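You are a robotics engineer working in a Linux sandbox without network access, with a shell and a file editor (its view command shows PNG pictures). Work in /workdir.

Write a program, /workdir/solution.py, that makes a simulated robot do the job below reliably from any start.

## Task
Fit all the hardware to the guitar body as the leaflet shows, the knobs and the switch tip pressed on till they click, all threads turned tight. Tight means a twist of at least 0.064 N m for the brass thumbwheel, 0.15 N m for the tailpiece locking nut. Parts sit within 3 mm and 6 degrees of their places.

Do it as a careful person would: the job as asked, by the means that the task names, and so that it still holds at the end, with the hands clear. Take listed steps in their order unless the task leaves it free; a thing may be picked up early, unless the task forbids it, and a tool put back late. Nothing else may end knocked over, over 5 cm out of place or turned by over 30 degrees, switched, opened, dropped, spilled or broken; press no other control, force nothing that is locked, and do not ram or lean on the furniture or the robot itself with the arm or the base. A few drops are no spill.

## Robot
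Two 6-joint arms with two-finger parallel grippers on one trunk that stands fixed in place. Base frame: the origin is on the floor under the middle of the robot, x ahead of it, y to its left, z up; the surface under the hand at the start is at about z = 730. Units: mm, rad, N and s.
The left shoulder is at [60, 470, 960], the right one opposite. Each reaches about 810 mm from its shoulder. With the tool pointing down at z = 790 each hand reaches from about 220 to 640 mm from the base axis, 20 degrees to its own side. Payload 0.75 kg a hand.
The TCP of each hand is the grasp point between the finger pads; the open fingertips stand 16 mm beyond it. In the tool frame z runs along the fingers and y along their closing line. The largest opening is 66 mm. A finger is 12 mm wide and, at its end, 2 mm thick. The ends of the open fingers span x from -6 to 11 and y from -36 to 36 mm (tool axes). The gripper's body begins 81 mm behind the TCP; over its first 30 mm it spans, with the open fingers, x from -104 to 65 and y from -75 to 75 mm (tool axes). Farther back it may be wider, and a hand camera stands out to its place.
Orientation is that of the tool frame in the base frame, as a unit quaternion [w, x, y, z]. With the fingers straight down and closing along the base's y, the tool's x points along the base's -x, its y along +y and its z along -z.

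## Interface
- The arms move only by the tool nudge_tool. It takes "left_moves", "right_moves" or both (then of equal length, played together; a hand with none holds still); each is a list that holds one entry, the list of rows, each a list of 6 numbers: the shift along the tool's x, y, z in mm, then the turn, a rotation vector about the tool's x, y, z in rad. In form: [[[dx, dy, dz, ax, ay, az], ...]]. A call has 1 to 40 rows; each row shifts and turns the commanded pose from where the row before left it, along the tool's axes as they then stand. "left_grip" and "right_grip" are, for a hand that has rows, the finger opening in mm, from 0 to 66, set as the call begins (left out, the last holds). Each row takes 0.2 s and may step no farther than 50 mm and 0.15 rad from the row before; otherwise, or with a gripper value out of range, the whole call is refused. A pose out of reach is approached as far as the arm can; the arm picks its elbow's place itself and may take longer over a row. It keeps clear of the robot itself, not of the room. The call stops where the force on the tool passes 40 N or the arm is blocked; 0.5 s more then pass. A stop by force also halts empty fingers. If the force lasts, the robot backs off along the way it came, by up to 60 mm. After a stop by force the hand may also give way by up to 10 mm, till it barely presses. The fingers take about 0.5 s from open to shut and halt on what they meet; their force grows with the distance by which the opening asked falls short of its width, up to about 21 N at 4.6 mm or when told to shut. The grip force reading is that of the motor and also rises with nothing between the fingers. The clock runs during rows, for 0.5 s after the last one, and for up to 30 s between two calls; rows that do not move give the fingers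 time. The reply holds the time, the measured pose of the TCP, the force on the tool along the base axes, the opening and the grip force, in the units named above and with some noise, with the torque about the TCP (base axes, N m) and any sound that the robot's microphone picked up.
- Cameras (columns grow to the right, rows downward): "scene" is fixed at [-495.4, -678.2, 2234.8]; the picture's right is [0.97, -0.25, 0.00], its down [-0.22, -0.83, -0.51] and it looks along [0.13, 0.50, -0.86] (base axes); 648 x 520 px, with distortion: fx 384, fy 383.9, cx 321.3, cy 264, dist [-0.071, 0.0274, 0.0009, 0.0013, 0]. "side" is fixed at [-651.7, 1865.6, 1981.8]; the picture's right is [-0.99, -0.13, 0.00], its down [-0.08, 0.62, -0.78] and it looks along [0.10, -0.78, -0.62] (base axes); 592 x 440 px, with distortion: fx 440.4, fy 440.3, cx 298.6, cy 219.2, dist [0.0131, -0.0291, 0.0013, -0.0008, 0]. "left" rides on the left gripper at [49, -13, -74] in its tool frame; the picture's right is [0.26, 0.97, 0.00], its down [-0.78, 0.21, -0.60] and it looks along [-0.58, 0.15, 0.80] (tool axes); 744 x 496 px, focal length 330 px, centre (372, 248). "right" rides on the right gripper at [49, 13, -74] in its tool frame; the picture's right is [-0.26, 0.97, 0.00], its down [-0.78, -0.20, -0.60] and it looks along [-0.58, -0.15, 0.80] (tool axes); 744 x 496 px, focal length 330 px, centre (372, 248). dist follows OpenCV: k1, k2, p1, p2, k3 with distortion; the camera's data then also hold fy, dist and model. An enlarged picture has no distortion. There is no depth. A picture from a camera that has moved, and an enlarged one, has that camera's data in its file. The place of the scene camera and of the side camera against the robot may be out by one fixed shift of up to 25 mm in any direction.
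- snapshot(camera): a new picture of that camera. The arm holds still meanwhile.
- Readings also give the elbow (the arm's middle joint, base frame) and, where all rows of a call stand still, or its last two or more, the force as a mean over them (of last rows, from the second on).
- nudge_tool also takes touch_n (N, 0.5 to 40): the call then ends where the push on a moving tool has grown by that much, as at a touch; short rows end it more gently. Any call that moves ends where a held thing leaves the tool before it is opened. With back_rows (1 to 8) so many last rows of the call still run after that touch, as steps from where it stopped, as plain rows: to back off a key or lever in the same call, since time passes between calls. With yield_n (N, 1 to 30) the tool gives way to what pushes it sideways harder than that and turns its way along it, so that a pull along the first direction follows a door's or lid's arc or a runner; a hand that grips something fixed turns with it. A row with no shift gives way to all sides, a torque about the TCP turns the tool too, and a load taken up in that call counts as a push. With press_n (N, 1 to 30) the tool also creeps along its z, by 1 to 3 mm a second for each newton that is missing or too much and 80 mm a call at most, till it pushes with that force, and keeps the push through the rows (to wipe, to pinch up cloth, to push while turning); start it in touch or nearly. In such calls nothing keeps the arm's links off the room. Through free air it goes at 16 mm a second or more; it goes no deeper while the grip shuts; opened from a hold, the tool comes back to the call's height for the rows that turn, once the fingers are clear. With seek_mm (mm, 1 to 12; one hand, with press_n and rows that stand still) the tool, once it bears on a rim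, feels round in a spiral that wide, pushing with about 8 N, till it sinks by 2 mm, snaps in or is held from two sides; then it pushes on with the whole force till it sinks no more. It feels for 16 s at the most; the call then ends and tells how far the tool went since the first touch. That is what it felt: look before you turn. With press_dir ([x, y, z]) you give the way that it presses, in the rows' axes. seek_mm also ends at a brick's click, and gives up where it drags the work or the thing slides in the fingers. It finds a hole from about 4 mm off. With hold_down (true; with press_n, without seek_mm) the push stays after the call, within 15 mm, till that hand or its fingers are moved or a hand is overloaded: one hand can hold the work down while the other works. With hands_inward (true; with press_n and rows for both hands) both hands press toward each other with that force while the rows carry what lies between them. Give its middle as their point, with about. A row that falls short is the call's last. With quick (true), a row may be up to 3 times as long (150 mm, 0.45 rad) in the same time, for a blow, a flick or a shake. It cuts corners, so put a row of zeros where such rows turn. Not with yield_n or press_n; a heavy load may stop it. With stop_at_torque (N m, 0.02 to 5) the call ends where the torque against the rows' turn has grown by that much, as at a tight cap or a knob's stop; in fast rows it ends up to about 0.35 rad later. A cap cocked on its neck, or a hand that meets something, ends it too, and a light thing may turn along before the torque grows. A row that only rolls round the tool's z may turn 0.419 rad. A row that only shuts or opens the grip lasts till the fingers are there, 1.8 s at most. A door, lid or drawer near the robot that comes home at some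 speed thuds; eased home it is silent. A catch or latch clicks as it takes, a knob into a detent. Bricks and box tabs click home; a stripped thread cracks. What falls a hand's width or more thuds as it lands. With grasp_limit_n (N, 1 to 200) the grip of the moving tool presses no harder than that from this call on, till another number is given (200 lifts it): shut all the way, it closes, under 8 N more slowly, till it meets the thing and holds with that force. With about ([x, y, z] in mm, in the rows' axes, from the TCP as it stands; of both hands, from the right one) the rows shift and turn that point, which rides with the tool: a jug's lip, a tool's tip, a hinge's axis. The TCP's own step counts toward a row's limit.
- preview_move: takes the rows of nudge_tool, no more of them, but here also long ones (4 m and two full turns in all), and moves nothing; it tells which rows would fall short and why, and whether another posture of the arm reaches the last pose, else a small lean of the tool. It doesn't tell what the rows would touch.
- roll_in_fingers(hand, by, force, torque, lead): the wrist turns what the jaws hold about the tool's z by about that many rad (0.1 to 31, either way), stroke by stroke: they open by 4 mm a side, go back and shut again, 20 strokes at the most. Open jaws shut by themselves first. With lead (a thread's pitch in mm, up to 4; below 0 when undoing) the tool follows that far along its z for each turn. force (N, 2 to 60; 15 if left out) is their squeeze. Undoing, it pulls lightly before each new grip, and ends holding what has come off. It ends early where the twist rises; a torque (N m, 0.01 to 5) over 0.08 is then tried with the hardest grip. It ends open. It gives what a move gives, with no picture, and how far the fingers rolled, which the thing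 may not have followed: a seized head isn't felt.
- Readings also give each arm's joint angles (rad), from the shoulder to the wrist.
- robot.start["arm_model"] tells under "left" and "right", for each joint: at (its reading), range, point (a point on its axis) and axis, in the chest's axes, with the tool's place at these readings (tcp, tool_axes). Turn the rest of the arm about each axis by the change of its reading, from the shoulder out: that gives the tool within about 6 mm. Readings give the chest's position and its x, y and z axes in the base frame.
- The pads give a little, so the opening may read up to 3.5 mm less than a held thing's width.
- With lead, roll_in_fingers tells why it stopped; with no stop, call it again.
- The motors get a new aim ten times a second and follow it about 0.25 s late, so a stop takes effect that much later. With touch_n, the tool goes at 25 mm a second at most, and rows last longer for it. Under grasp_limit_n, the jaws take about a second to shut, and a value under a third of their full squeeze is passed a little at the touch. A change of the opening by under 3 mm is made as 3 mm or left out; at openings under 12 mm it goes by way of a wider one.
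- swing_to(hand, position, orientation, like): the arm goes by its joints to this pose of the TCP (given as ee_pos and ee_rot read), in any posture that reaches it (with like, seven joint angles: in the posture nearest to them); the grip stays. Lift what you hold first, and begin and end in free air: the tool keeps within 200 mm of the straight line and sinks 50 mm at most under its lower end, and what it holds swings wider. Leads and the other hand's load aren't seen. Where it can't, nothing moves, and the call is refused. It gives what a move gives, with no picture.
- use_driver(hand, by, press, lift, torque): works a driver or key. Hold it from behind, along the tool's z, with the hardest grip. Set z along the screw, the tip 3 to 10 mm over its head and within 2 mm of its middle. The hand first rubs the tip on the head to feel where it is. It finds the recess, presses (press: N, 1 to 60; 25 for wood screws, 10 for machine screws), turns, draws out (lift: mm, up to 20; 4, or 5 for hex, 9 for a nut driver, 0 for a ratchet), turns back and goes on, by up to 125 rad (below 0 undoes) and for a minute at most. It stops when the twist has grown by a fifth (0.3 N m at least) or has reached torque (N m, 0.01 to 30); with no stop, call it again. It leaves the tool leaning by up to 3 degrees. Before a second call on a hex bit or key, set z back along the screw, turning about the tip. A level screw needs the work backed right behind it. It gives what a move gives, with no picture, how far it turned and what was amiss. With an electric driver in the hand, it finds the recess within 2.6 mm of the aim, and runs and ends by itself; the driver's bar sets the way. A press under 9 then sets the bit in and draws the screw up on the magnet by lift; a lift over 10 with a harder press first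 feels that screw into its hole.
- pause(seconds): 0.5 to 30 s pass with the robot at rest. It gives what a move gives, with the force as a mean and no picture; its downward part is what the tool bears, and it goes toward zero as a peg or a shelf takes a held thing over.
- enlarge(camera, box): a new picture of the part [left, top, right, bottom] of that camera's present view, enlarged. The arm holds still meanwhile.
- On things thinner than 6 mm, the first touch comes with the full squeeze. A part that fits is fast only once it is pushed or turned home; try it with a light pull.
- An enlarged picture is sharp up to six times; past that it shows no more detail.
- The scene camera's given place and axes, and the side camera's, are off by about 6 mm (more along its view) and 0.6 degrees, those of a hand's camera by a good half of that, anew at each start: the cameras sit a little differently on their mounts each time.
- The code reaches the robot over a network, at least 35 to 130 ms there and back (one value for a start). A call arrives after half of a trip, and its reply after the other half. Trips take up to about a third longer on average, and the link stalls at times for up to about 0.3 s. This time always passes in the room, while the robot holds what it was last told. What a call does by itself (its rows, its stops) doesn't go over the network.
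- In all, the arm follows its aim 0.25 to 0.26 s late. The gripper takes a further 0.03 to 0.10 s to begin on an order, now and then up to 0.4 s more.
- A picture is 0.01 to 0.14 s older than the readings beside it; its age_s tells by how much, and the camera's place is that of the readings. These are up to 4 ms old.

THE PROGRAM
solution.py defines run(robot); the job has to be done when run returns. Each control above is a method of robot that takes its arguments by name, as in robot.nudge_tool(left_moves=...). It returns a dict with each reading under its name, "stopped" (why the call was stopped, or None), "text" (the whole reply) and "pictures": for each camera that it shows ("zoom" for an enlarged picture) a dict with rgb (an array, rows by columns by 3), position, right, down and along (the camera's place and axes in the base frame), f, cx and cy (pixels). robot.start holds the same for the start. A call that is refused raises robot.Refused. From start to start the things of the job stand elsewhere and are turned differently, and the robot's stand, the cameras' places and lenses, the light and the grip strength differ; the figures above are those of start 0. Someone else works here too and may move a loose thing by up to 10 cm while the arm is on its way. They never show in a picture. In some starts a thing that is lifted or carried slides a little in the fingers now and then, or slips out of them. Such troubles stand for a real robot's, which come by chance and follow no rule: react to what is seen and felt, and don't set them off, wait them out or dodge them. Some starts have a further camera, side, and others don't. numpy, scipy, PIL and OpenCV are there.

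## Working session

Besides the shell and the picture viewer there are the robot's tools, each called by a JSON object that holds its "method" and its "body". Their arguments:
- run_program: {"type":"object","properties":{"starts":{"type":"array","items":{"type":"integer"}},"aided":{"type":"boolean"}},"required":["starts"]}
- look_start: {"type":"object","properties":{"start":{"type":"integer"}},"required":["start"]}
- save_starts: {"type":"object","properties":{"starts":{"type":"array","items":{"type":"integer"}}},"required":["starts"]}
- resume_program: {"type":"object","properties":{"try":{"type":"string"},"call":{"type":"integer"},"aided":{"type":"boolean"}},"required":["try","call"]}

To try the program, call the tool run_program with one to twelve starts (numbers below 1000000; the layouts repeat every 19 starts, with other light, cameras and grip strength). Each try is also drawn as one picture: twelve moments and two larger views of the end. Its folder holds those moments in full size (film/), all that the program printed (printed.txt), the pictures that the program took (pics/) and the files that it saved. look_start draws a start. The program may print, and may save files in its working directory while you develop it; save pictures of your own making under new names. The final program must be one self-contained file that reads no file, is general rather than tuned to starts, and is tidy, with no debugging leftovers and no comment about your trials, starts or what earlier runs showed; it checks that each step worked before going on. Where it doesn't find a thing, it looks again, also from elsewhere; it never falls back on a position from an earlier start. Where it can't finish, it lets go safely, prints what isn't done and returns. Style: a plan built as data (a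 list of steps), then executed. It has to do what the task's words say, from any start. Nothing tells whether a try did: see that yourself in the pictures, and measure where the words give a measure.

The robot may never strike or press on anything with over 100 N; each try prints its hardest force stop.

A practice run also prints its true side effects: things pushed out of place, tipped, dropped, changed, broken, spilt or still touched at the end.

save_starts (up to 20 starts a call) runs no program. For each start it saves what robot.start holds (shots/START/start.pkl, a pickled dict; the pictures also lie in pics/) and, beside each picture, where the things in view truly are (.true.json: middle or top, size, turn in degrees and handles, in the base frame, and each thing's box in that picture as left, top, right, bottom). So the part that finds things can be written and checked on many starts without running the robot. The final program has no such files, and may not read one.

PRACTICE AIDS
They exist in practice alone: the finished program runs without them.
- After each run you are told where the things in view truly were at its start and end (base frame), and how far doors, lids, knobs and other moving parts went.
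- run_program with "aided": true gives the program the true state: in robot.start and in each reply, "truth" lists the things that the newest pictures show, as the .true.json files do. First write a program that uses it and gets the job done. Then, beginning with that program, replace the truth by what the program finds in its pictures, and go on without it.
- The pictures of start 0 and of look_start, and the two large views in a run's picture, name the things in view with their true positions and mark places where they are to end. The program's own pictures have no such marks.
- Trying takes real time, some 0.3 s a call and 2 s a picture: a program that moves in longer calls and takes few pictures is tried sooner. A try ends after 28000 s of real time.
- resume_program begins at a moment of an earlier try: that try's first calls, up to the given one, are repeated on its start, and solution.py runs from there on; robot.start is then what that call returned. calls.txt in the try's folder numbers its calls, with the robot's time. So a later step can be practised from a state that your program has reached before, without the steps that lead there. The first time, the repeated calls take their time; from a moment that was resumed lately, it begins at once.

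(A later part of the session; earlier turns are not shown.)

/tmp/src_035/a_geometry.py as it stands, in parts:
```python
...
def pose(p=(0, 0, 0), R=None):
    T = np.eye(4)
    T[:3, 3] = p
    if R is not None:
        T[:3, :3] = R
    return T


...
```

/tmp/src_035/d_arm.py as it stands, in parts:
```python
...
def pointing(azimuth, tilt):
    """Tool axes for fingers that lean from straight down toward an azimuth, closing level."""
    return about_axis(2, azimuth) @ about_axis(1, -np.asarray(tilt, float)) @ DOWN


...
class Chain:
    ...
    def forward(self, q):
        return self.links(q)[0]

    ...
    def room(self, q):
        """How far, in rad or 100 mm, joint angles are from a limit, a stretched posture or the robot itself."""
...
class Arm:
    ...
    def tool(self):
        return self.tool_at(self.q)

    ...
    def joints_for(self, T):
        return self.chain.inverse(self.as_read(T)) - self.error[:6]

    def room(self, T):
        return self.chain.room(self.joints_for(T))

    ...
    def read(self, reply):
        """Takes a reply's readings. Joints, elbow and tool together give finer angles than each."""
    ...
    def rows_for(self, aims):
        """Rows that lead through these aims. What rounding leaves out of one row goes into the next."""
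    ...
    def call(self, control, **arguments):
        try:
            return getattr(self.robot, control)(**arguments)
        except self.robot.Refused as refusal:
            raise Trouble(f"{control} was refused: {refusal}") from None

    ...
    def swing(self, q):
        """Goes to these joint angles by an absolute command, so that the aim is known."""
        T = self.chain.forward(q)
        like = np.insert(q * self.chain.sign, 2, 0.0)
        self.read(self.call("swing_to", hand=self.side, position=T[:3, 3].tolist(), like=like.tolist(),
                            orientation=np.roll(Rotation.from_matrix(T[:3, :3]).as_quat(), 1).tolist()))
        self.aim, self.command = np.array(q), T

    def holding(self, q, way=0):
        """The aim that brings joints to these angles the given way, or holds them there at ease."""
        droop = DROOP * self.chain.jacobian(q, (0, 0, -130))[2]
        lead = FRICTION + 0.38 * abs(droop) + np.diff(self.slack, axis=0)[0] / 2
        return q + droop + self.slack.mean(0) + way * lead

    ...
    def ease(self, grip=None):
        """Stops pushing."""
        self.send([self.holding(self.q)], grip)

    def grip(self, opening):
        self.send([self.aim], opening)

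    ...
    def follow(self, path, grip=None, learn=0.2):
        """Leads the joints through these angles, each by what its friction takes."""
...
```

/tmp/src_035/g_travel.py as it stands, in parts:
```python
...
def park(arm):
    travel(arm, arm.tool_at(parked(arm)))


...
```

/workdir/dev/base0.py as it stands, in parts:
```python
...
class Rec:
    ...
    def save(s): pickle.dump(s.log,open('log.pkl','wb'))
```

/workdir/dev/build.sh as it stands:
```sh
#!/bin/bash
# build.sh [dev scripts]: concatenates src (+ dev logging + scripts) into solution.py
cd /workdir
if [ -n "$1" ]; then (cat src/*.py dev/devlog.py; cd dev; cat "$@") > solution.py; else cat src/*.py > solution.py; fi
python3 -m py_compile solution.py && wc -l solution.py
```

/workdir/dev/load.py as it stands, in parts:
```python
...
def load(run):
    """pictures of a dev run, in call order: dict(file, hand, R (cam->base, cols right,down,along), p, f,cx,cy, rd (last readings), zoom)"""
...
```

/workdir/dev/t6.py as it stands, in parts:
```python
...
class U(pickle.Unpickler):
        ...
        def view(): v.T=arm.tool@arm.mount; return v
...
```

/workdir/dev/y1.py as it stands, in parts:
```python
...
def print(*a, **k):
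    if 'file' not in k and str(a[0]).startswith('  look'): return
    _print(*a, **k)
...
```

```bash
cd /workdir; cat src/j_handle.py; cat dev/y1.py
```

```text
# ----------------------------------------------------------------------------
# Taking parts up, and putting them down, on or in.
# ----------------------------------------------------------------------------
PAD = np.array([PAD_X, 0, FINGER_END])
PECKS = [np.zeros(3)] * 4 + [r * heading(np.array(a * np.pi / 3)) for r in (1.3, 2.4) for a in (0, 3, 1, 4, 2, 5)]


def reach(arm, T, about=PAD, within=(1.6, 0.8), grip=None):
    """Moves to pose T, and goes again while the readings show it off sideways or in height."""
    for leeway in (1, 1, 1.3, 1.7, 2.2, 3, 3):
        arm.move(T, 5, about, grip=grip)
        miss = apply(arm.tool, about) - apply(T, about)
        if norm(miss[:2]) < within[0] * leeway ** 0.5 and abs(miss[2]) < within[1] * leeway:
            break
    return miss


def descend(arm, T, up=EZ, short=3.5):
    """Brings the open fingers down round a part to pose T, or that short of it, in steps so as not to bear on anything."""
    height = (apply(arm.tool, PAD) - apply(T, PAD)) @ up
    for h in np.linspace(height, 3, int(max(height + 3, 0) / 9) + 1)[1:]:
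        arm.move(shifted(T, h * up), 6, PAD, learn=0.1)
        if (apply(arm.tool, PAD) - apply(T, PAD)) @ up > h + 5:
            if reach(arm, shifted(T, h * up), within=(2, 2))[2] > max(5, short - h):
                raise Trouble("the fingers meet something on their way down")
    if reach(arm, T)[2] > short:
        raise Trouble("the fingers don't get down")


def hover(arm, bench, T, height, grip=None):
    T = shifted(T, height * EZ)
    travel(arm, T, grip)
    if arm.tool[2, 3] > T[2, 3] + 25:
        look(arm, bench)
    arm.move(drawn_in(arm, T))


def zoom_on(arm, bench, part):
    look(arm, bench)
    return close_up(arm, apply(inverse(arm.tool) @ part.T, part.kind.corners))


def grips(arm, kind):
    return -3.6 < arm.opening - kind.width < 3


def holds_on(arm):
    return arm.held is not None and grips(arm, arm.held.kind)


def pick(route, bench, part):
    """Takes a part up as planned. Tells False if it lies so differently that a new plan is needed."""
    arm, kind = route.arm, part.kind
    hover(arm, bench, backed_off(route.tool), 0, grip=66)
    zoom = zoom_on(arm, bench, part)
    seen = fit_part([zoom], kind, slid([zoom], kind, part.T, 6)[0], bench.heights(part, loose=False), (10, 6, 4, 3, 2))
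    if seen.merit < 0.3 or is_false([zoom], seen):
        raise Lost(f"the {kind.name} isn't at {part.middle.round()}")
    shift = seen.middle - part.middle
    turn = turn_onto(part.T[:3, 2], seen.T[:3, 2]) if kind.round else gap(part.T, seen.T)[3:]
    T = shifted(turned(route.tool, turn, part.middle), shift)
    part.T = seen.T
    if orient([zoom], part) or norm(shift) > 6 or norm(turn) > 0.2 or np.isinf(route.space.costs(arm, T)):
        return False
    up = unit(EZ - T[2, 1] * T[:3, 1])
    reach(arm, shifted(T, (kind.height + 6) * up), within=(2.5, 4), grip=route.space.opening(T))
    overlap = apply(part.T, kind.corners)[:, 2].max() - apply(T, finger_points(kind.width))[:, 2].min()
    descend(arm, T, up, np.clip(overlap - 4, 3.5, 7))
    arm.grip(0)
    if not grips(arm, kind):
        raise Lost(f"the fingers shut on {arm.opening} mm, not on the {kind.name}")
    bench.parts.remove(part)
    part.T = squared(kind, inverse(arm.tool) @ part.T, EY)
    part.T[1, 3] -= part.middle[1]
    arm.held, part.origin = part, arm.tool @ part.T
    arm.move(drawn_in(arm, shifted(arm.tool, 22 * up)), 5)
    check_hold(arm)
    return True


def check_hold(arm):
    """Sees how the held part lies between the fingers. Tells whether it was seen well."""
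    part, kind = arm.held, arm.held.kind
    if not grips(arm, kind):
        raise Trouble(f"the {kind.name} has left the fingers")
    zoom = close_up(arm, apply(part.T, kind.corners))
    zoom.T = arm.mount
    askew = 0.015 + norm(part.T[1, [0, 2]])
    spread, about = [2, 0.7, 2, askew, 0.08, askew], part.middle
    fits = [fit_edges([zoom], kind.edges, part.T, spread, (5, 3, 2), about=about)]
    for slide, pitch in [(0 * EZ, 0)] + list(product((0 * EZ, 4 * EZ, 4 * EX, -4 * EX), (-0.2, 0, 0.2))):
        T = shifted(turned(part.T, pitch * EY, PAD - 3 * EZ), slide)
        fits.append(fit_edges([zoom], kind.edges, T, spread, (16, 10, 6, 4, 3, 2), about=apply(T, kind.middle)))
        if max(fits[0].support, fits[1].support) > 0.7:
            break
    fit = max(fits, key=lambda f: f.support - 0.015 * norm(apply(f.T, kind.middle) - about)
              - 0.4 * norm(f.T[:3, 2] - part.T[:3, 2]))
    if fit.support > 0.35:
        part.T = squared(kind, fit.T, EY)
    arm.dev = zoom, fit
    if fit.support > 0.55 and orient([zoom], part):
        raise Trouble(f"the {kind.name} is the other way round")
    return fit.support > 0.45


def held_at(arm):
    return arm.tool @ arm.held.T


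def bring(arm, T, step, learn=0.2):
    """Moves the held part to pose T."""
    arm.move(T @ inverse(arm.held.T), step, arm.held.T[:3, 3], learn=learn)


def at_height(T, z):
    return shifted(T, (z - T[2, 3]) * EZ)


def lower(arm, T, beyond):
    """Lowers the held part toward pose T and a little beyond, till it bears on something."""
    goal = held_at(arm)[2, 3]
    while goal > T[2, 3] - beyond and held_at(arm)[2, 3] - goal < 3:
        goal = max(goal - 4, T[2, 3] - beyond)
        bring(arm, at_height(T, goal), 2, learn=0)


def let_go(arm, bench):
    part, arm.held = arm.held, None
    part.T = arm.tool @ part.T
    bench.parts.append(part)
    arm.ease()
    arm.grip(Space(bench, part).opening(arm.tool))
    arm.move(drawn_in(arm, shifted(arm.tool, HOVER * EZ)), 6)


def set_down(arm, bench, T):
    part = arm.held
    hover(arm, bench, T @ inverse(part.T), 14)
    look(arm, bench)
    check_hold(arm)
    bring(arm, shifted(T, 4 * EZ), 4)
    lower(arm, T, 2)
    let_go(arm, bench)
    part.T = shifted(T, (part.middle - apply(T, part.kind.middle)) * (1, 1, 0))


def coax(arm, forces):
    """Pushes the held part on till it clicks, steering so that it stays upright. Tells whether it does."""
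    R, seen = arm.tool[:3, :3], True
    for force in forces:
        arm.push(force, arm.held.middle, -7 * held_at(arm)[:2, 2], R)
        if arm.clicks:
            return True
        seen = check_hold(arm)
        if not seen or held_at(arm)[2, 2] < np.cos(18 * DEG):
            break
    return seen and held_at(arm)[2, 2] > np.cos(9 * DEG)


def insert(arm, bench, T, entry, push):
    """Pecks with the held part at the height where it meets its place, till it slips on or in.

    A part that fits tightly gets a push with each peck."""
    part, mouth, drop = arm.held, at_height(T, entry), entry - T[2, 3]
    sunk = entry - min(1.2, drop - 1.3)
    hover(arm, bench, mouth @ inverse(part.T), 10)
    for k, aside in enumerate(PECKS[::2 if push else 1]):
        if k % 2 == 0 or push:
            look(arm, bench)
            check_hold(arm)
        bring(arm, shifted(mouth, aside + 3 * EZ), 4)
        bring(arm, shifted(mouth, aside - 3.2 * EZ), 2, learn=0)
        if push:
            check_hold(arm)
            if coax(arm, push * np.linspace(0.4, 1, 6)) and held_at(arm)[2, 3] < entry - 2.5:
                return
        elif held_at(arm)[2, 3] < sunk:
            bring(arm, shifted(mouth, -4 * EZ), 2, learn=0)
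            check_hold(arm)
            underside = apply(held_at(arm), part.kind.points)
            if underside[:, 2].max() < sunk + 0.2 and norm((underside.mean(0) - T[:3, 3])[:2]) < drop:
                return
        if arm.clicks:
            return
        arm.move(shifted(arm.tool, (entry + 8 - held_at(arm)[2, 3]) * EZ), 6, learn=0.1)
    raise Trouble(f"the {part.kind.name} doesn't go into its place")


class Screwing:
    """One hand's strokes that turn a part down its thread till it is tight."""
    RESISTS = 0.095     # N m; a twist that stands out from the reading's noise

    def __init__(self, arms, bench, step, part):
        space, self.arms = Space(bench, part), arms
        self.arm, self.poses = stroke(arms, space, part, (0,) if part.kind is WHEEL else (2, 6))
        self.wide = min(space.opening(T) for T in self.poses)
        self.bench, self.step, self.z, self.notch = bench, step, step.loose, 0
        self.idle = [0.0] * 8       # the twists that are read while the part turns freely

    def at(self, notch, above=-0.5):
        return shifted(self.poses[notch], max(self.z + above - self.step.seat, 0) * EZ)

    def gauge(self):
        """Looks how high the part stands. Gives the notches by which it can still be turned."""
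        step, view = self.step, look(self.arm, self.bench)
        fits = [fit_edges([view], step.kind.edges, pose((*step.place, z)), [0.3, 0.3, 3, 0.01, 0.01, 0.01], (6, 4, 3, 2))
                for z in np.r_[self.z, np.linspace(step.seat, step.loose, 4)]]
        fit = max(fits, key=lambda f: f.support + 0.03 * (f is fits[0]))
        self.dev = view, fit
        if view.located and fit.support < 0.25:
            raise Lost(f"the {step} isn't to be seen there")
        if view.located and fit.support > 0.45:
            self.z = max(fit.T[2, 3], step.seat)
        return (self.z - step.seat) / step.pitch * FULL_TURN

    def take_hold(self):
        descend(self.arm, self.at(0))
        self.arm.grip(0)
        for arm in self.arms:
            arm.jolt()
        if not grips(self.arm, self.step.kind):
            raise Trouble(f"the fingers shut on {self.arm.opening} mm, not on the {self.step}")

    def turn(self, notches):
        path = []
        while len(path) < notches and self.notch < len(self.poses) - 1:
            self.notch += 1
            self.z = max(self.z - self.step.pitch / FULL_TURN, self.step.seat)
            path.append(self.at(self.notch))
        self.arm.follow(self.arm.joints_for(path), learn=0)

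    def turn_back(self, lift):
        """Opens, and goes back to the stroke's beginning at this height above it. Gives the stroke's length."""
        notches, self.notch = self.notch, 0
        self.arm.ease(grip=self.wide)
        path = [self.at(notches, above) for above in np.linspace(1, lift, int(lift / 4) + 2)]
        self.arm.follow(self.arm.joints_for(path + [self.at(k, lift) for k in range(notches)[::-1]]), learn=0)
        return notches

    def run_down(self):
        """Long strokes, up to most of a turn from the seat. Gives the notches that are left."""
        for _ in range(9):
            left = self.gauge()
            notches = int(min(left - 0.7 * FULL_TURN, 2 * FULL_TURN))
            if notches < 0.4 * FULL_TURN:
                return left
            while notches > 3:
                self.take_hold()
                self.turn(notches)
                twist = self.arm.twist
                notches -= self.turn_back(1.5)
                if twist > 2.2 * self.RESISTS:
                    return 0
                self.idle.append(twist)
        raise Trouble(f"the {self.step} doesn't screw down")

    def wring(self):
        """One short stroke, which ends soon after the part resists. Gives the highest twist."""
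        self.take_hold()
        twists = [0.0, 0.0]
        while self.notch < min(12, len(self.poses) - 1) and twists[-2] < self.RESISTS:
            self.turn(2)
            twists.append(self.arm.twist - np.mean(self.idle))
        self.devtwists = twists
        return max(twists)

    def work(self):
        """Tells whether the part has resisted the twist asked for, again and again."""
        hover(self.arm, self.bench, self.at(0), 14, grip=self.wide)
        left, proof = self.run_down() + 0.25 * FULL_TURN, 0.0
        while True:
            twist = self.wring()
            proof = proof + min(twist / (1.35 * self.step.twist), 1) ** 2 if twist > self.RESISTS else proof / 2
            left -= self.notch
            if left < (0 if proof >= 4 else -1.5 * FULL_TURN):
                break
            self.turn_back(self.step.kind.height + 2)
            look(self.arm, self.bench)
        self.arm.ease(grip=self.wide)
        self.arm.move(drawn_in(self.arm, self.at(self.notch, 16)), 6)
        if self.gauge() * self.step.pitch > 2.6 * FULL_TURN:
            raise Trouble(f"the {self.step} stops short of its seat")
        return proof >= 4


VERBOSE = False
def r1(v, n=1): return np.round(np.asarray(v, float), n).tolist()
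def tl(T): return int(round(np.degrees(np.arccos(np.clip(-T[2,2],-1,1)))*(1 if T[2,0]<0 else -1)))
ROB = []
def say(*a): print(f'[{ROB[0].n} {ROB[0].t:.0f}s]', *a, file=DETAIL, flush=True)
DETAIL = open('detail.txt', 'a')
def over(name, z, kind, T): overlay(f'{z.pic:03d}{name}', z, [(moved(kind.edges(apply(inverse(T), z.T[:3,3]), .25), T), (0,255,0), None)])
def tr(kind):
    rep = next((e[4] for e in LOG[::-1] if e[0] == 'call'), {}); a = ARMS[0]
    if not rep.get('truth') or kind is None: return ''
    c = CENTRE[START % 19]; p = held_at(a)[:2, 3] if a.held else a.tool[:2, 3]
    t = [(norm(np.array(t['centre'][:2]) - c - p), t) for t in rep['truth'] if kind.name in t['name']]
    if not t: return 'T-'
    t = min(t, key=lambda x: x[0])[1]
    return 'T%s t%d' % (r1(np.array(t['centre']) - (*c, 739 + (kind.height + kind.crown) / 2)), t['tilt'])
CENTRE = {k: v for ks, v in [((0,), (449,-50)), ((1,4,10,14,18), (449,50)), ((2,), (499,0)), ((3,8,9), (549,0)), ((5,), (499,-50)), ((6,11,12,15), (449,0)), ((7,), (449,100)), ((13,), (499,100)), ((16,), (499,50)), ((17,), (549,100))] for k in ks}
ARMS = [None]; KIND = [None]; START = int(os.getcwd().split('start')[1].split('_')[0])
def wrapf(name, after=None, before=None, cls=None):
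    f = getattr(cls, name) if cls else globals()[name]
    def g(*a, **k):
        b = before(*a, **k) if before else None
        r = f(*a, **k)
        if after: after(r, b, *a, **k)
        return r
    setattr(cls, name, g) if cls else globals().__setitem__(name, g)
def sg(v, p): return [s and round(float(s), 2) for s in hole_signs(v, p)] if p.kind in CAPS else ''
def _ch(r, b, arm):
    z, f = arm.dev; d = gap(b, arm.held.T); say('  hold', r1(d[:3]), r1(np.degrees(d[3:])), 'sup %.2f' % f.support, 'w', arm.opening, 'p', z.pic, r1(held_at(arm)[:3, 3]), tr(arm.held.kind), sg([z], arm.held)); over('hold', z, arm.held.kind, f.T)
wrapf('check_hold', _ch, lambda arm: arm.held.T.copy())
def _fp(r, b, views, kind, T, ground, reaches):
    if reaches[0] == 10: say('  seen', kind.name, r1(r.middle), r1(r.T[:3,2],2), 'merit %.2f' % r.merit, 'p', views[0].pic, sg(views, r), shade(views, r) if kind is KNOB else ''); over('seen', views[0], kind, r.T)
wrapf('fit_part', _fp)
def _id(r, b, views, middle, g):
    say('  identify', r1(middle), '->', r.colour, r.kind.name, r1(r.middle), r1(r.T[:3,2],2), '%.2f' % r.merit, [s and round(float(s),2) for s in hole_signs(views, r)])
    for v in views: over('id', v, r.kind, r.T)
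wrapf('identify', _id)
wrapf('pick', None, lambda route, bench, part: say(' PICK', part.kind.name, r1(part.middle), route.arm.side, 'tilt', tl(route.tool), 'cost %.1f' % route.cost))
wrapf('set_down', None, lambda arm, bench, T: say(' STAGE', r1(T[:3,3]), r1(T[:3,2],2), 'tilt', tl(T @ inverse(arm.held.T))))
wrapf('insert', None, lambda arm, bench, T, *e: say(' INSERT', 'tilt', tl(T @ inverse(arm.held.T))))
wrapf('reach', lambda r, b, arm, T, about=PAD, *a, **k: say('  reach', r1(apply(arm.tool, about) - apply(T, about)), 'n', ROB[0].n - b), lambda *a, **k: ROB[0].n)
wrapf('bring', lambda r, b, arm, T, *a, **k: say('   bring', r1(T[:3,3]), 'miss', r1(held_at(arm)[:3,3] - T[:3,3]), 'z %.1f' % held_at(arm)[2,3], 'Fz %.0f' % arm.force[2], 'CLICK' * arm.clicks, tr(KIND[0])))
wrapf('push', lambda r, b, arm, force, about, aside=(0, 0), R=None: say('   press', r1(force), r1(aside), r1(apply(arm.tool, about)), 'F', r1(arm.force,0), 'CLICK' * arm.clicks, tr(KIND[0])), cls=Arm)
def _me(r, b, job, step, part, **k):
    z, f, off = job.dev; say('  measure', r1(off[:3]), r1(np.degrees(off[3:])), 'sup %.2f' % f.support, r, 'p', z.pic, tr(KIND[0])); over('meas', z, part.kind, f.T)
wrapf('measure', _me, cls=Job)
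wrapf('tamp', lambda r, b, job, part, point, *force: say('  tamp', r1(point), '-> %.1f' % r), cls=Job)
wrapf('search', lambda r, b, job, *a: say(' SEARCH', [(p.colour[:1] + p.kind.name[-5:], r1(p.middle,0), round(float(p.merit),2)) for p in job.bench.parts if p not in b], 'missing', [k.name for k in job.missing()]), lambda job, *a: list(job.bench.parts), cls=Job)
wrapf('stroke', lambda r, b, *a: say(' STROKE', r[0].side, 'tilt', tl(r[1][0]), 'deg', 7.5 * (len(r[1]) - 1)))
def _fit(job, step): say('STEP', step); keep_state(job); KIND[0] = step.kind
def keep_state(job): _P(open(f'state{ROB[0].n}.pkl', 'wb')).dump(job)
wrapf('fit', None, _fit, cls=Job)
class Done(BaseException): pass
TROUBLES = []
_fit0 = Job.fit
def _fit3(job, step):
    try: return _fit0(job, step)
    except Exception as e:
        say('RECOVER', e if isinstance(e, Trouble) else traceback.format_exc(limit=-3)); TROUBLES.append((step, e)); raise
Job.fit = _fit3
_recover0 = Job.recover
def _recover(job):
    try: _recover0(job)
    except Exception: say('RECOVER FAILED', traceback.format_exc(limit=-2)); raise
    step, e = TROUBLES[-1]
    if sum(s is step for s, _ in TROUBLES) >= MAXT or 'to be found' in str(e): raise Skip
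Job.recover = _recover
class Skip(BaseException): pass
GROUPS = [(0,1,2), (3,5,7), (4,6,8), (9,10,11), (12,), (13,), (14,), (15,), (16,)]
_attempt0 = Job.attempt
def _attempt(job, step):
    try: return _attempt0(job, step)
    except Skip:
        g = [PLAN[k] for g in GROUPS for k in g if any(PLAN[n] is step for n in g)]
        job.left_to_do[1:] = [s for s in job.left_to_do[1:] if not any(s is x for x in g)]
        print('SKIPPED', step); say('SKIPPED', step); return True
Job.attempt = _attempt
MAXT = 4
def _guard(arm, *a, **k):
    ARMS[0] = arm
    if time.time() - T0 > CAP or os.path.exists('/workdir/STOP'): raise Done('time')
T0, CAP = time.time(), 900 if START < 1000 else 6300
wrapf('send', None, _guard, cls=Arm)
def _ga(r, b, s):
    v, f = s.dev; say('   gauge %.1f -> %.1f' % (b, s.z), r1(f.T[:3,3] - (*s.step.place, 0)), 'sup %.2f' % f.support, 'p', v.pic, tr(KIND[0]))
    if f.support < 0.6: over('gauge', v, s.step.kind, f.T)
wrapf('gauge', _ga, lambda s: s.z, cls=Screwing)
def yaw(s):
    rep = next((e[4] for e in LOG[::-1] if e[0] == 'call'), {})
    t = [t for t in rep.get('truth', []) if s.step.kind.name in t['name'] and norm(np.array(t['centre'][:2]) - CENTRE[START % 19] - s.step.place) < 12]
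    return 'yaw %d' % t[0]['yaw'] if t else ''
def _st(s, lift): say('   stroke', s.notch, 'z %.1f' % s.z, 'pad', r1(apply(s.arm.tool, PAD) - apply(s.at(s.notch), PAD)), 'tw %.2f' % s.arm.twist, yaw(s)) if lift < 2 else 0
wrapf('turn_back', None, _st, cls=Screwing)
wrapf('wring', lambda r, b, s: say('   wring', [int(100 * t) for t in s.devtwists[2:]], 'pad', r1(apply(s.arm.tool, PAD) - apply(s.at(s.notch), PAD)), yaw(s)), cls=Screwing)
wrapf('work', lambda r, b, s: say('   screwed', r, yaw(s)), cls=Screwing)
def _rd(r, b, arm, reply):
    h = reply['text'].partition('heard')[2].split('\n')[0]
    if h: say('   HEARD', h[:80])
wrapf('read', _rd, cls=Arm)
_look2 = look
def look(arm, bench, search=False):
    T = arm.tool; v = _look2(arm, bench, search); d = gap(T, arm.tool)
    say('  look', arm.side[0], 'GB'[not arm.on_guitar], 'p', v.pic, [('%.2f' % f.support, f.count) for f, *_ in v.fits], r1(d[:3]), 'slide', r1(arm.error[21:] * (1, 1, 57.3)), '' if v.located else 'NOT LOCATED'); return v
_print = print
def print(*a, **k):
    if 'file' not in k and str(a[0]).startswith('  look'): return
    _print(*a, **k)
SUBSETS = [range(17), (0,1,2), (9,10,11), (16,12), (3,4,5,6,7,8)]
def _fit2(job, step):
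    if len(PLAN) - len(job.left_to_do) >= job.count: raise Done
wrapf('fit', None, _fit2, cls=Job)
def run(robot):
    ROB.append(Tap(robot)); s = START; t0 = time.time()
    sub = list(SUBSETS[(s // 19) % 5 if s < 1000 else 0])
    try:
        job = Job(ROB[0], [PLAN[k] for k in sub + [k for k in range(17) if k not in sub]]); job.count = len(sub); job.work()
        print('left:', [str(x) for x in job.left_to_do][:2])
    except Done as e: print('ended', e)
    except Exception: traceback.print_exc(limit=-3, file=__import__('sys').stdout)
    print('rss', __import__('resource').getrusage(0).ru_maxrss // 1024, 'calls', ROB[0].n, 'pics', ROB[0].pic, 't', ROB[0].t, 'real %.0f' % (time.time() - t0), 'cpu %.0f' % time.process_time()); save_log()
```

```bash
cd /workdir; cat > dev/x22.py <<'EOF'
STATE = '/workdir/runs/036_start425/state356.pkl'
def experiment(r):
    L, R = arms = r.s.arms; park(L); print('awake', L.awake, R.awake)
    def at(arm, d):
        s = 1 if arm is L else -1
        return pose((-60, -100 + s * d, 380), pointing(-s * np.pi / 2, 1.5708))
    for arm in arms:
        arm.on_guitar = False
        q = arm.joints_for(at(arm, 120)); print(q, arm.chain.room(q), arm.chain.limits.T); arm.swing(arm.holding(q))
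    L.grip(0); R.grip(66)
    for arm in arms:
        arm.follow([arm.joints_for(at(arm, d)) for d in np.linspace(120, 40, 9)[1:]])
    R.view(); L.view()
    for arm in arms:
        arm.follow([arm.joints_for(at(arm, d)) for d in np.linspace(40, 8, 9)[1:]]); print(arm.tool[:3, 3], arm.chain.forward(arm.q)[:3, 3])
    R.view(); R.grip(0); print('width', R.opening)
    for arm in arms: arm.ease()
    R.view(); out = []; base = L.aim.copy()
    def send(a):
        q = base.copy(); q[5] += a
        rep = L.read(L.call('nudge_tool', left_moves=[L.rows_for([q])])); R.read(rep); L.aim = q
        z = L.chain.forward(L.q)[:3, 2]
        return [a, L.q[5], R.q[5], L.torque @ z, R.torque @ z, R.opening]
    try:
        for a in np.r_[np.arange(0, 0.25, 0.015), np.arange(0.25, -0.25, -0.015), np.arange(-0.25, 0.25, 0.015), np.arange(0.25, 0, -0.015)]:
            out.append(np.mean([send(a) for _ in range(2)], 0))
    finally:
        np.save('two.npy', out)
    R.grip(66)
EOF
dev/build.sh y1.py x21.py x22.py
```

```text
2464 solution.py
```

{"method": "resume_program", "body": {"try": "036_start425", "call": 356, "aided": true}}

```text
start 425: the program ran to its end; ended at 818 s after 228 calls; force stops 0; side effects: none; picture: runs/041_start425/film.png
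truly, at the start (base frame, mm): maple pickup shim middle [451.0, -140.0, 743.0], turned 79.0 degrees; nickel pickup middle [460.0, -302.0, 740.0], turned -82.0 degrees; pickup surround middle [550.0, -158.0, 750.0], turned -90.0 degrees; maple pickup shim middle [339.0, -188.0, 743.0], turned 170.0 degrees; nickel pickup middle [440.0, -234.0, 749.0], turned -90.0 degrees; pickup surround middle [550.0, -234.0, 750.0], turned -90.0 degrees; six-saddle bridge middle [532.0, 390.0, 752.0], turned 0.0 degrees; tailpiece bar middle [578.0, 390.0, 754.0], turned 0.0 degrees; brass thumbwheel middle [482.0, 440.0, 749.0], turned 90.0 degrees; tailpiece locking nut middle [440.0, 486.0, 739.0], turned 2.0 degrees; brass thumbwheel middle [482.0, 388.0, 749.0], turned 90.0 degrees; tailpiece locking nut middle [430.0, 405.0, 745.0], turned 69.0 degrees; white volume knob middle [371.0, 336.0, 746.0], turned -138.0 degrees; white volume knob middle [285.0, 399.0, 746.0], turned 143.0 degrees; black tone knob middle [270.0, 154.0, 742.0], turned -17.0 degrees; black tone knob middle [317.0, 329.0, 746.0], turned 69.0 degrees
truly, at the end (base frame, mm): maple pickup shim middle [451.0, -140.0, 743.0], turned 79.0 degrees; nickel pickup middle [460.0, -302.0, 740.0], turned -82.0 degrees; pickup surround middle [550.0, -158.0, 750.0], turned -90.0 degrees; maple pickup shim middle [339.0, -188.0, 743.0], turned 170.0 degrees; nickel pickup middle [440.0, -234.0, 749.0], turned -90.0 degrees; pickup surround middle [550.0, -234.0, 750.0], turned -90.0 degrees; six-saddle bridge middle [532.0, 390.0, 752.0], turned 0.0 degrees; tailpiece bar middle [447.0, 202.0, 792.0], turned -90.0 degrees; white volume knob middle [371.0, 336.0, 746.0], turned -138.0 degrees; white volume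 knob middle [285.0, 399.0, 746.0], turned 143.0 degrees; black tone knob middle [270.0, 154.0, 742.0], turned -17.0 degrees; black tone knob middle [317.0, 329.0, 746.0], turned 69.0 degrees; sunburst guitar body middle [448.0, 100.0, 771.0], turned -90.0 degrees; teal job board middle [444.0, 100.0, 740.0], turned -90.0 degrees
awake True True
[-0.4   0.14  1.88 -1.79  1.25  2.01] -0.2930349328413533 [[-3.05 -1.82  0.03 -3.05 -1.83 -3.05]
 [ 3.05  1.22  3.11  3.05  2.2   3.05]]
[ 0.4   0.1   1.93  1.84  1.19 -2.  ] -0.3351280901365137 [[-3.05 -1.82  0.03 -3.05 -1.83 -3.05]
 [ 3.05  1.22  3.11  3.05  2.2   3.05]]
[-60.82 -91.74 380.44] [ 397.17   14.18 1129.34]
[ -58.43 -108.35  378.81] [ 404.17  -20.02 1128.63]
width 15.4
```

```bash
cd /workdir/runs/041_start425; python3 -c "
import numpy as np
np.set_printoptions(precision=3, suppress=True, linewidth=150)
o=np.load('two.npy'); o[:,1]-=o[0,1]; o[:,2]-=o[0,2]
for r in o: print(' '.join('%6.3f'%x for x in r))
"
```

```text
 0.000  0.000  0.000 -0.034 -0.004 15.400
 0.015  0.002  0.000 -0.489  0.155 15.400
 0.030  0.014 -0.003 -0.495  0.239 15.400
 0.045  0.025 -0.005 -0.540  0.279 15.400
 0.060  0.039 -0.007 -0.667  0.368 15.400
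 0.075  0.048 -0.008 -0.733  0.423 15.400
 0.090  0.068 -0.008 -0.671  0.412 15.600
 0.105  0.075 -0.008 -0.776  0.444 15.600
 0.120  0.097 -0.009 -0.738  0.434 15.800
 0.135  0.105 -0.010 -0.756  0.459 15.800
 0.150  0.120 -0.010 -0.853  0.435 16.000
 0.165  0.141 -0.010 -0.723  0.544 16.100
 0.180  0.149 -0.010 -0.758  0.508 16.100
 0.195  0.167 -0.010 -0.720  0.521 16.300
 0.210  0.183 -0.010 -0.755  0.543 16.500
 0.225  0.203 -0.010 -0.777  0.543 16.700
 0.240  0.211 -0.010 -0.832  0.512 16.700
 0.250  0.224 -0.011 -0.737  0.501 16.700
 0.235  0.225 -0.011 -0.236  0.399 16.700
 0.220  0.221 -0.009 -0.076  0.444 16.700
 0.205  0.208 -0.005 -0.051  0.326 16.700
 0.190  0.192 -0.005 -0.075  0.339 16.400
 0.175  0.181 -0.005 -0.029  0.302 16.200
 0.160  0.158 -0.005 -0.066  0.228 15.900
 0.145  0.144 -0.005 -0.100  0.277 15.700
 0.130  0.131 -0.005 -0.071  0.271 15.400
 0.115  0.117 -0.005 -0.059  0.283 15.200
 0.100  0.103 -0.005  0.009  0.259 14.800
 0.085  0.082 -0.005 -0.065  0.220 14.500
 0.070  0.064 -0.005 -0.094  0.279 14.200
 0.055  0.059 -0.005  0.042  0.257 14.200
 0.040  0.040 -0.005 -0.056  0.214 13.900
 0.025  0.027 -0.005 -0.018  0.205 13.800
 0.010  0.014 -0.001  0.117  0.141 13.700
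-0.005  0.001 -0.000  0.148  0.076 13.500
-0.020 -0.009  0.006  0.313 -0.103 13.500
-0.035 -0.026  0.009  0.434 -0.223 13.500
-0.050 -0.034  0.011  0.569 -0.282 13.500
-0.065 -0.051  0.014  0.614 -0.373 13.500
-0.080 -0.066  0.014  0.651 -0.407 13.700
-0.095 -0.083  0.014  0.604 -0.394 13.900
-0.110 -0.090  0.014  0.657 -0.427 13.900
-0.125 -0.097  0.014  0.849 -0.444 13.900
-0.140 -0.115  0.014  0.768 -0.453 14.100
-0.155 -0.134  0.016  0.739 -0.474 14.100
-0.170 -0.142  0.016  0.818 -0.442 14.100
-0.185 -0.162  0.016  0.704 -0.443 14.200
-0.200 -0.179  0.016  0.737 -0.487 14.400
-0.215 -0.187  0.016  0.780 -0.501 14.500
-0.230 -0.208  0.016  0.686 -0.504 14.600
-0.245 -0.218  0.016  0.762 -0.472 14.700
-0.250 -0.236  0.016  0.654 -0.474 14.800
-0.235 -0.238  0.016  0.295 -0.395 14.800
-0.220 -0.228  0.012  0.022 -0.285 14.800
-0.205 -0.210  0.012  0.129 -0.272 14.600
-0.190 -0.198  0.012  0.050 -0.299 14.400
-0.175 -0.182  0.012  0.095 -0.278 14.200
-0.160 -0.171  0.011  0.046 -0.271 14.100
-0.145 -0.150  0.011  0.084 -0.255 13.700
-0.130 -0.141  0.011  0.031 -0.286 13.600
-0.115 -0.121  0.011  0.097 -0.235 13.200
-0.100 -0.108  0.011  0.078 -0.305 13.100
-0.085 -0.091  0.011  0.022 -0.215 12.900
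-0.070 -0.079  0.011  0.061 -0.234 12.700
-0.055 -0.063  0.011  0.021 -0.201 12.400
-0.040 -0.047  0.011  0.075 -0.223 12.300
-0.025 -0.036  0.009 -0.016 -0.189 12.200
-0.010 -0.019  0.006 -0.150 -0.030 12.000
 0.005 -0.011  0.002 -0.304  0.028 12.000
 0.020 -0.006 -0.000 -0.474  0.122 12.000
 0.035  0.011 -0.003 -0.461  0.220 12.000
 0.050  0.023 -0.005 -0.485  0.270 12.000
 0.065  0.038 -0.007 -0.662  0.342 12.200
 0.080  0.052 -0.007 -0.644  0.342 12.200
 0.095  0.067 -0.008 -0.663  0.347 12.300
 0.110  0.080 -0.008 -0.669  0.353 12.300
 0.125  0.091 -0.008 -0.739  0.404 12.500
 0.140  0.113 -0.008 -0.604  0.408 12.700
 0.155  0.126 -0.008 -0.741  0.394 12.700
 0.170  0.143 -0.008 -0.645  0.360 12.900
 0.185  0.154 -0.008 -0.725  0.434 12.900
 0.200  0.166 -0.008 -0.742  0.439 13.100
 0.215  0.176 -0.008 -0.760  0.439 13.100
 0.230  0.211 -0.008 -0.438  0.386 13.300
 0.245  0.216 -0.008 -0.614  0.404 13.300
 0.250  0.219 -0.008 -0.713  0.369 13.300
 0.235  0.218 -0.008 -0.286  0.368 13.500
 0.220  0.216 -0.008 -0.111  0.404 13.500
 0.205  0.209 -0.007  0.041  0.294 13.400
 0.190  0.191 -0.007  0.022  0.303 13.100
 0.175  0.176 -0.007  0.051  0.278 12.900
 0.160  0.162 -0.007  0.027  0.273 12.700
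 0.145  0.148 -0.007  0.035  0.258 12.500
 0.130  0.134 -0.005  0.032  0.254 12.300
 0.115  0.120 -0.005  0.009  0.259 12.200
 0.100  0.103 -0.005 -0.019  0.263 11.900
 0.085  0.085 -0.005 -0.024  0.263 11.600
 0.070  0.070 -0.005  0.063  0.216 11.400
 0.055  0.054 -0.005  0.024  0.231 11.200
 0.040  0.039 -0.005  0.078  0.241 11.000
 0.025  0.026 -0.003  0.082  0.171 10.800
 0.010  0.015 -0.001  0.139  0.166 10.800
```

```bash
cd /workdir
for d in runs/036_*; do echo $d; grep -E "STROKE|wring|screwed" $d/detail.txt | sed -E 's/^\[[0-9]+ ([0-9]+)s\] +/\1 /; s/ pad \[[^]]*\]//; s/, / /g' | tr '\n' ';' | sed 's/STROKE/\n  STROKE/g; s/wring //g'; echo; done
```

```text
runs/036_start418
348 
  STROKE left tilt -5 deg 315.0;534 [1 0 -2 -2 1 0] yaw 22;550 [-1 1 1 1 5 1] yaw -65;565 [-3 2 3 2 9 14] yaw -151;579 [18 14] yaw -164;590 [10 15] yaw -165;600 [14 14] yaw -166;610 [8 14 7] yaw -174;621 [5 19 8] yaw -174;632 [3 17 9] yaw -174;635 screwed True yaw -174;766 
  STROKE left tilt 15 deg 150.0;992 [-6 0 -5 0 -3 -1] yaw 166;1006 [0 5 15 16] yaw 115;1023 [-1 21 2] yaw 115;1035 [3 21 5] yaw 114;1048 [6 24 7] yaw 114;1064 [9 19 3] yaw 114;1067 screwed True yaw 114;
runs/036_start421
281 
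  STROKE left tilt 5 deg 187.5;492 [0 2 0 0 1 10] yaw 158;508 [1 7 13 20] yaw 105;520 [4 19 5] yaw 104;535 [6 23 11] yaw 104;548 [3 19 9] yaw 103;558 [11 25] yaw 103;560 screwed True yaw 103;702 
  STROKE left tilt 35 deg 105.0;979 [-3 -10 -10 0 20 0] yaw 21;990 [26 0] yaw 21;1000 [23 9] yaw 21;1010 [26 4] yaw 20;1022 [21 4] yaw 20;1035 [21 0] yaw 20;1049 [15 0] yaw 19;1063 [18 -3] yaw 19;1066 screwed True yaw 19;
runs/036_start423
285 
  STROKE left tilt 0 deg 322.5;476 [-2 2 0 4 4 1] yaw 119;492 [0 3 7 13 25] yaw 58;505 [19 7] yaw 57;516 [21 5] yaw 56;530 [20 10] yaw 56;542 [16 11] yaw 55;545 screwed True yaw 55;698 
  STROKE left tilt 30 deg 112.5;966 [1 -5 -6 -3 -10 13] yaw -132;979 [16 16] yaw -146;991 [12 2] yaw -151;1003 [20 5] yaw -152;1014 [16 5] yaw -152;1028 [16 3] yaw -152;1040 [13 14] yaw -153;1044 screwed True yaw -153;
runs/036_start425
245 
  STROKE left tilt -10 deg 322.5;432 [5 5 18 6] yaw 98;442 [13 2] yaw 97;452 [14 4] yaw 97;462 [16 4] yaw 96;472 [19 1] yaw 96;482 [16 2] yaw 96;492 [16 15] yaw 96;502 [11 4] yaw 95;512 [18 4] yaw 95;515 screwed True yaw 95;662 
  STROKE left tilt 0 deg 307.5;839 [2 2 0 5 5 1] yaw 19;857 [2 -4 5 5 4 1] yaw -72;873 [7 4 2 3 1 7] yaw -162;885 [13 17] yaw 170;897 [8 8 11 9] yaw 166;909 [5 18 7] yaw 166;919 [22 0] yaw 161;929 [16 1] yaw 161;941 [17 2] yaw 161;943 screwed True yaw 161;
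runs/036_start431
260 
  STROKE left tilt -5 deg 315.0;442 [-3 -4 4 4 0 4] yaw -126;459 [3 4 7 3 3 4] yaw 144;472 [0 13 14] yaw 110;484 [17 13] yaw 105;494 [16 18] yaw 104;504 [11 6] yaw 103;514 [16 8] yaw 103;526 [15 9] yaw 103;537 [20 12] yaw 103;540 screwed True yaw 103;677 
  STROKE left tilt 0 deg 315.0;861 [-1 -1 1 4 3 -2] yaw -69;877 [6 4 13 29] yaw -122;888 [10 28] yaw -122;897 [10 16] yaw -123;909 [10 21] yaw -124;919 [18 20] yaw -124;922 screwed True yaw -124;
runs/036_start435
354 
  STROKE left tilt -5 deg 315.0;537 [-1 -2 -4 -8 0 4] yaw 56;555 [-4 -3 3 -5 3 11] yaw -35;569 [21 14] yaw -51;578 [11 7] yaw -52;590 [9 13 14] yaw -53;601 [11 9] yaw -53;611 [11 14] yaw -53;623 [9 7 10 15] yaw -54;638 [11 15] yaw -54;641 screwed True yaw -54;776 
  STROKE left tilt 15 deg 157.5;995 [-5 -1 1 -3 0 0] yaw 113;1010 [9 18 18] yaw 89;1022 [25 9] yaw 88;1036 [27 8] yaw 88;1047 [23 5] yaw 88;1059 [23 10] yaw 87;1062 screwed True yaw 87;
```

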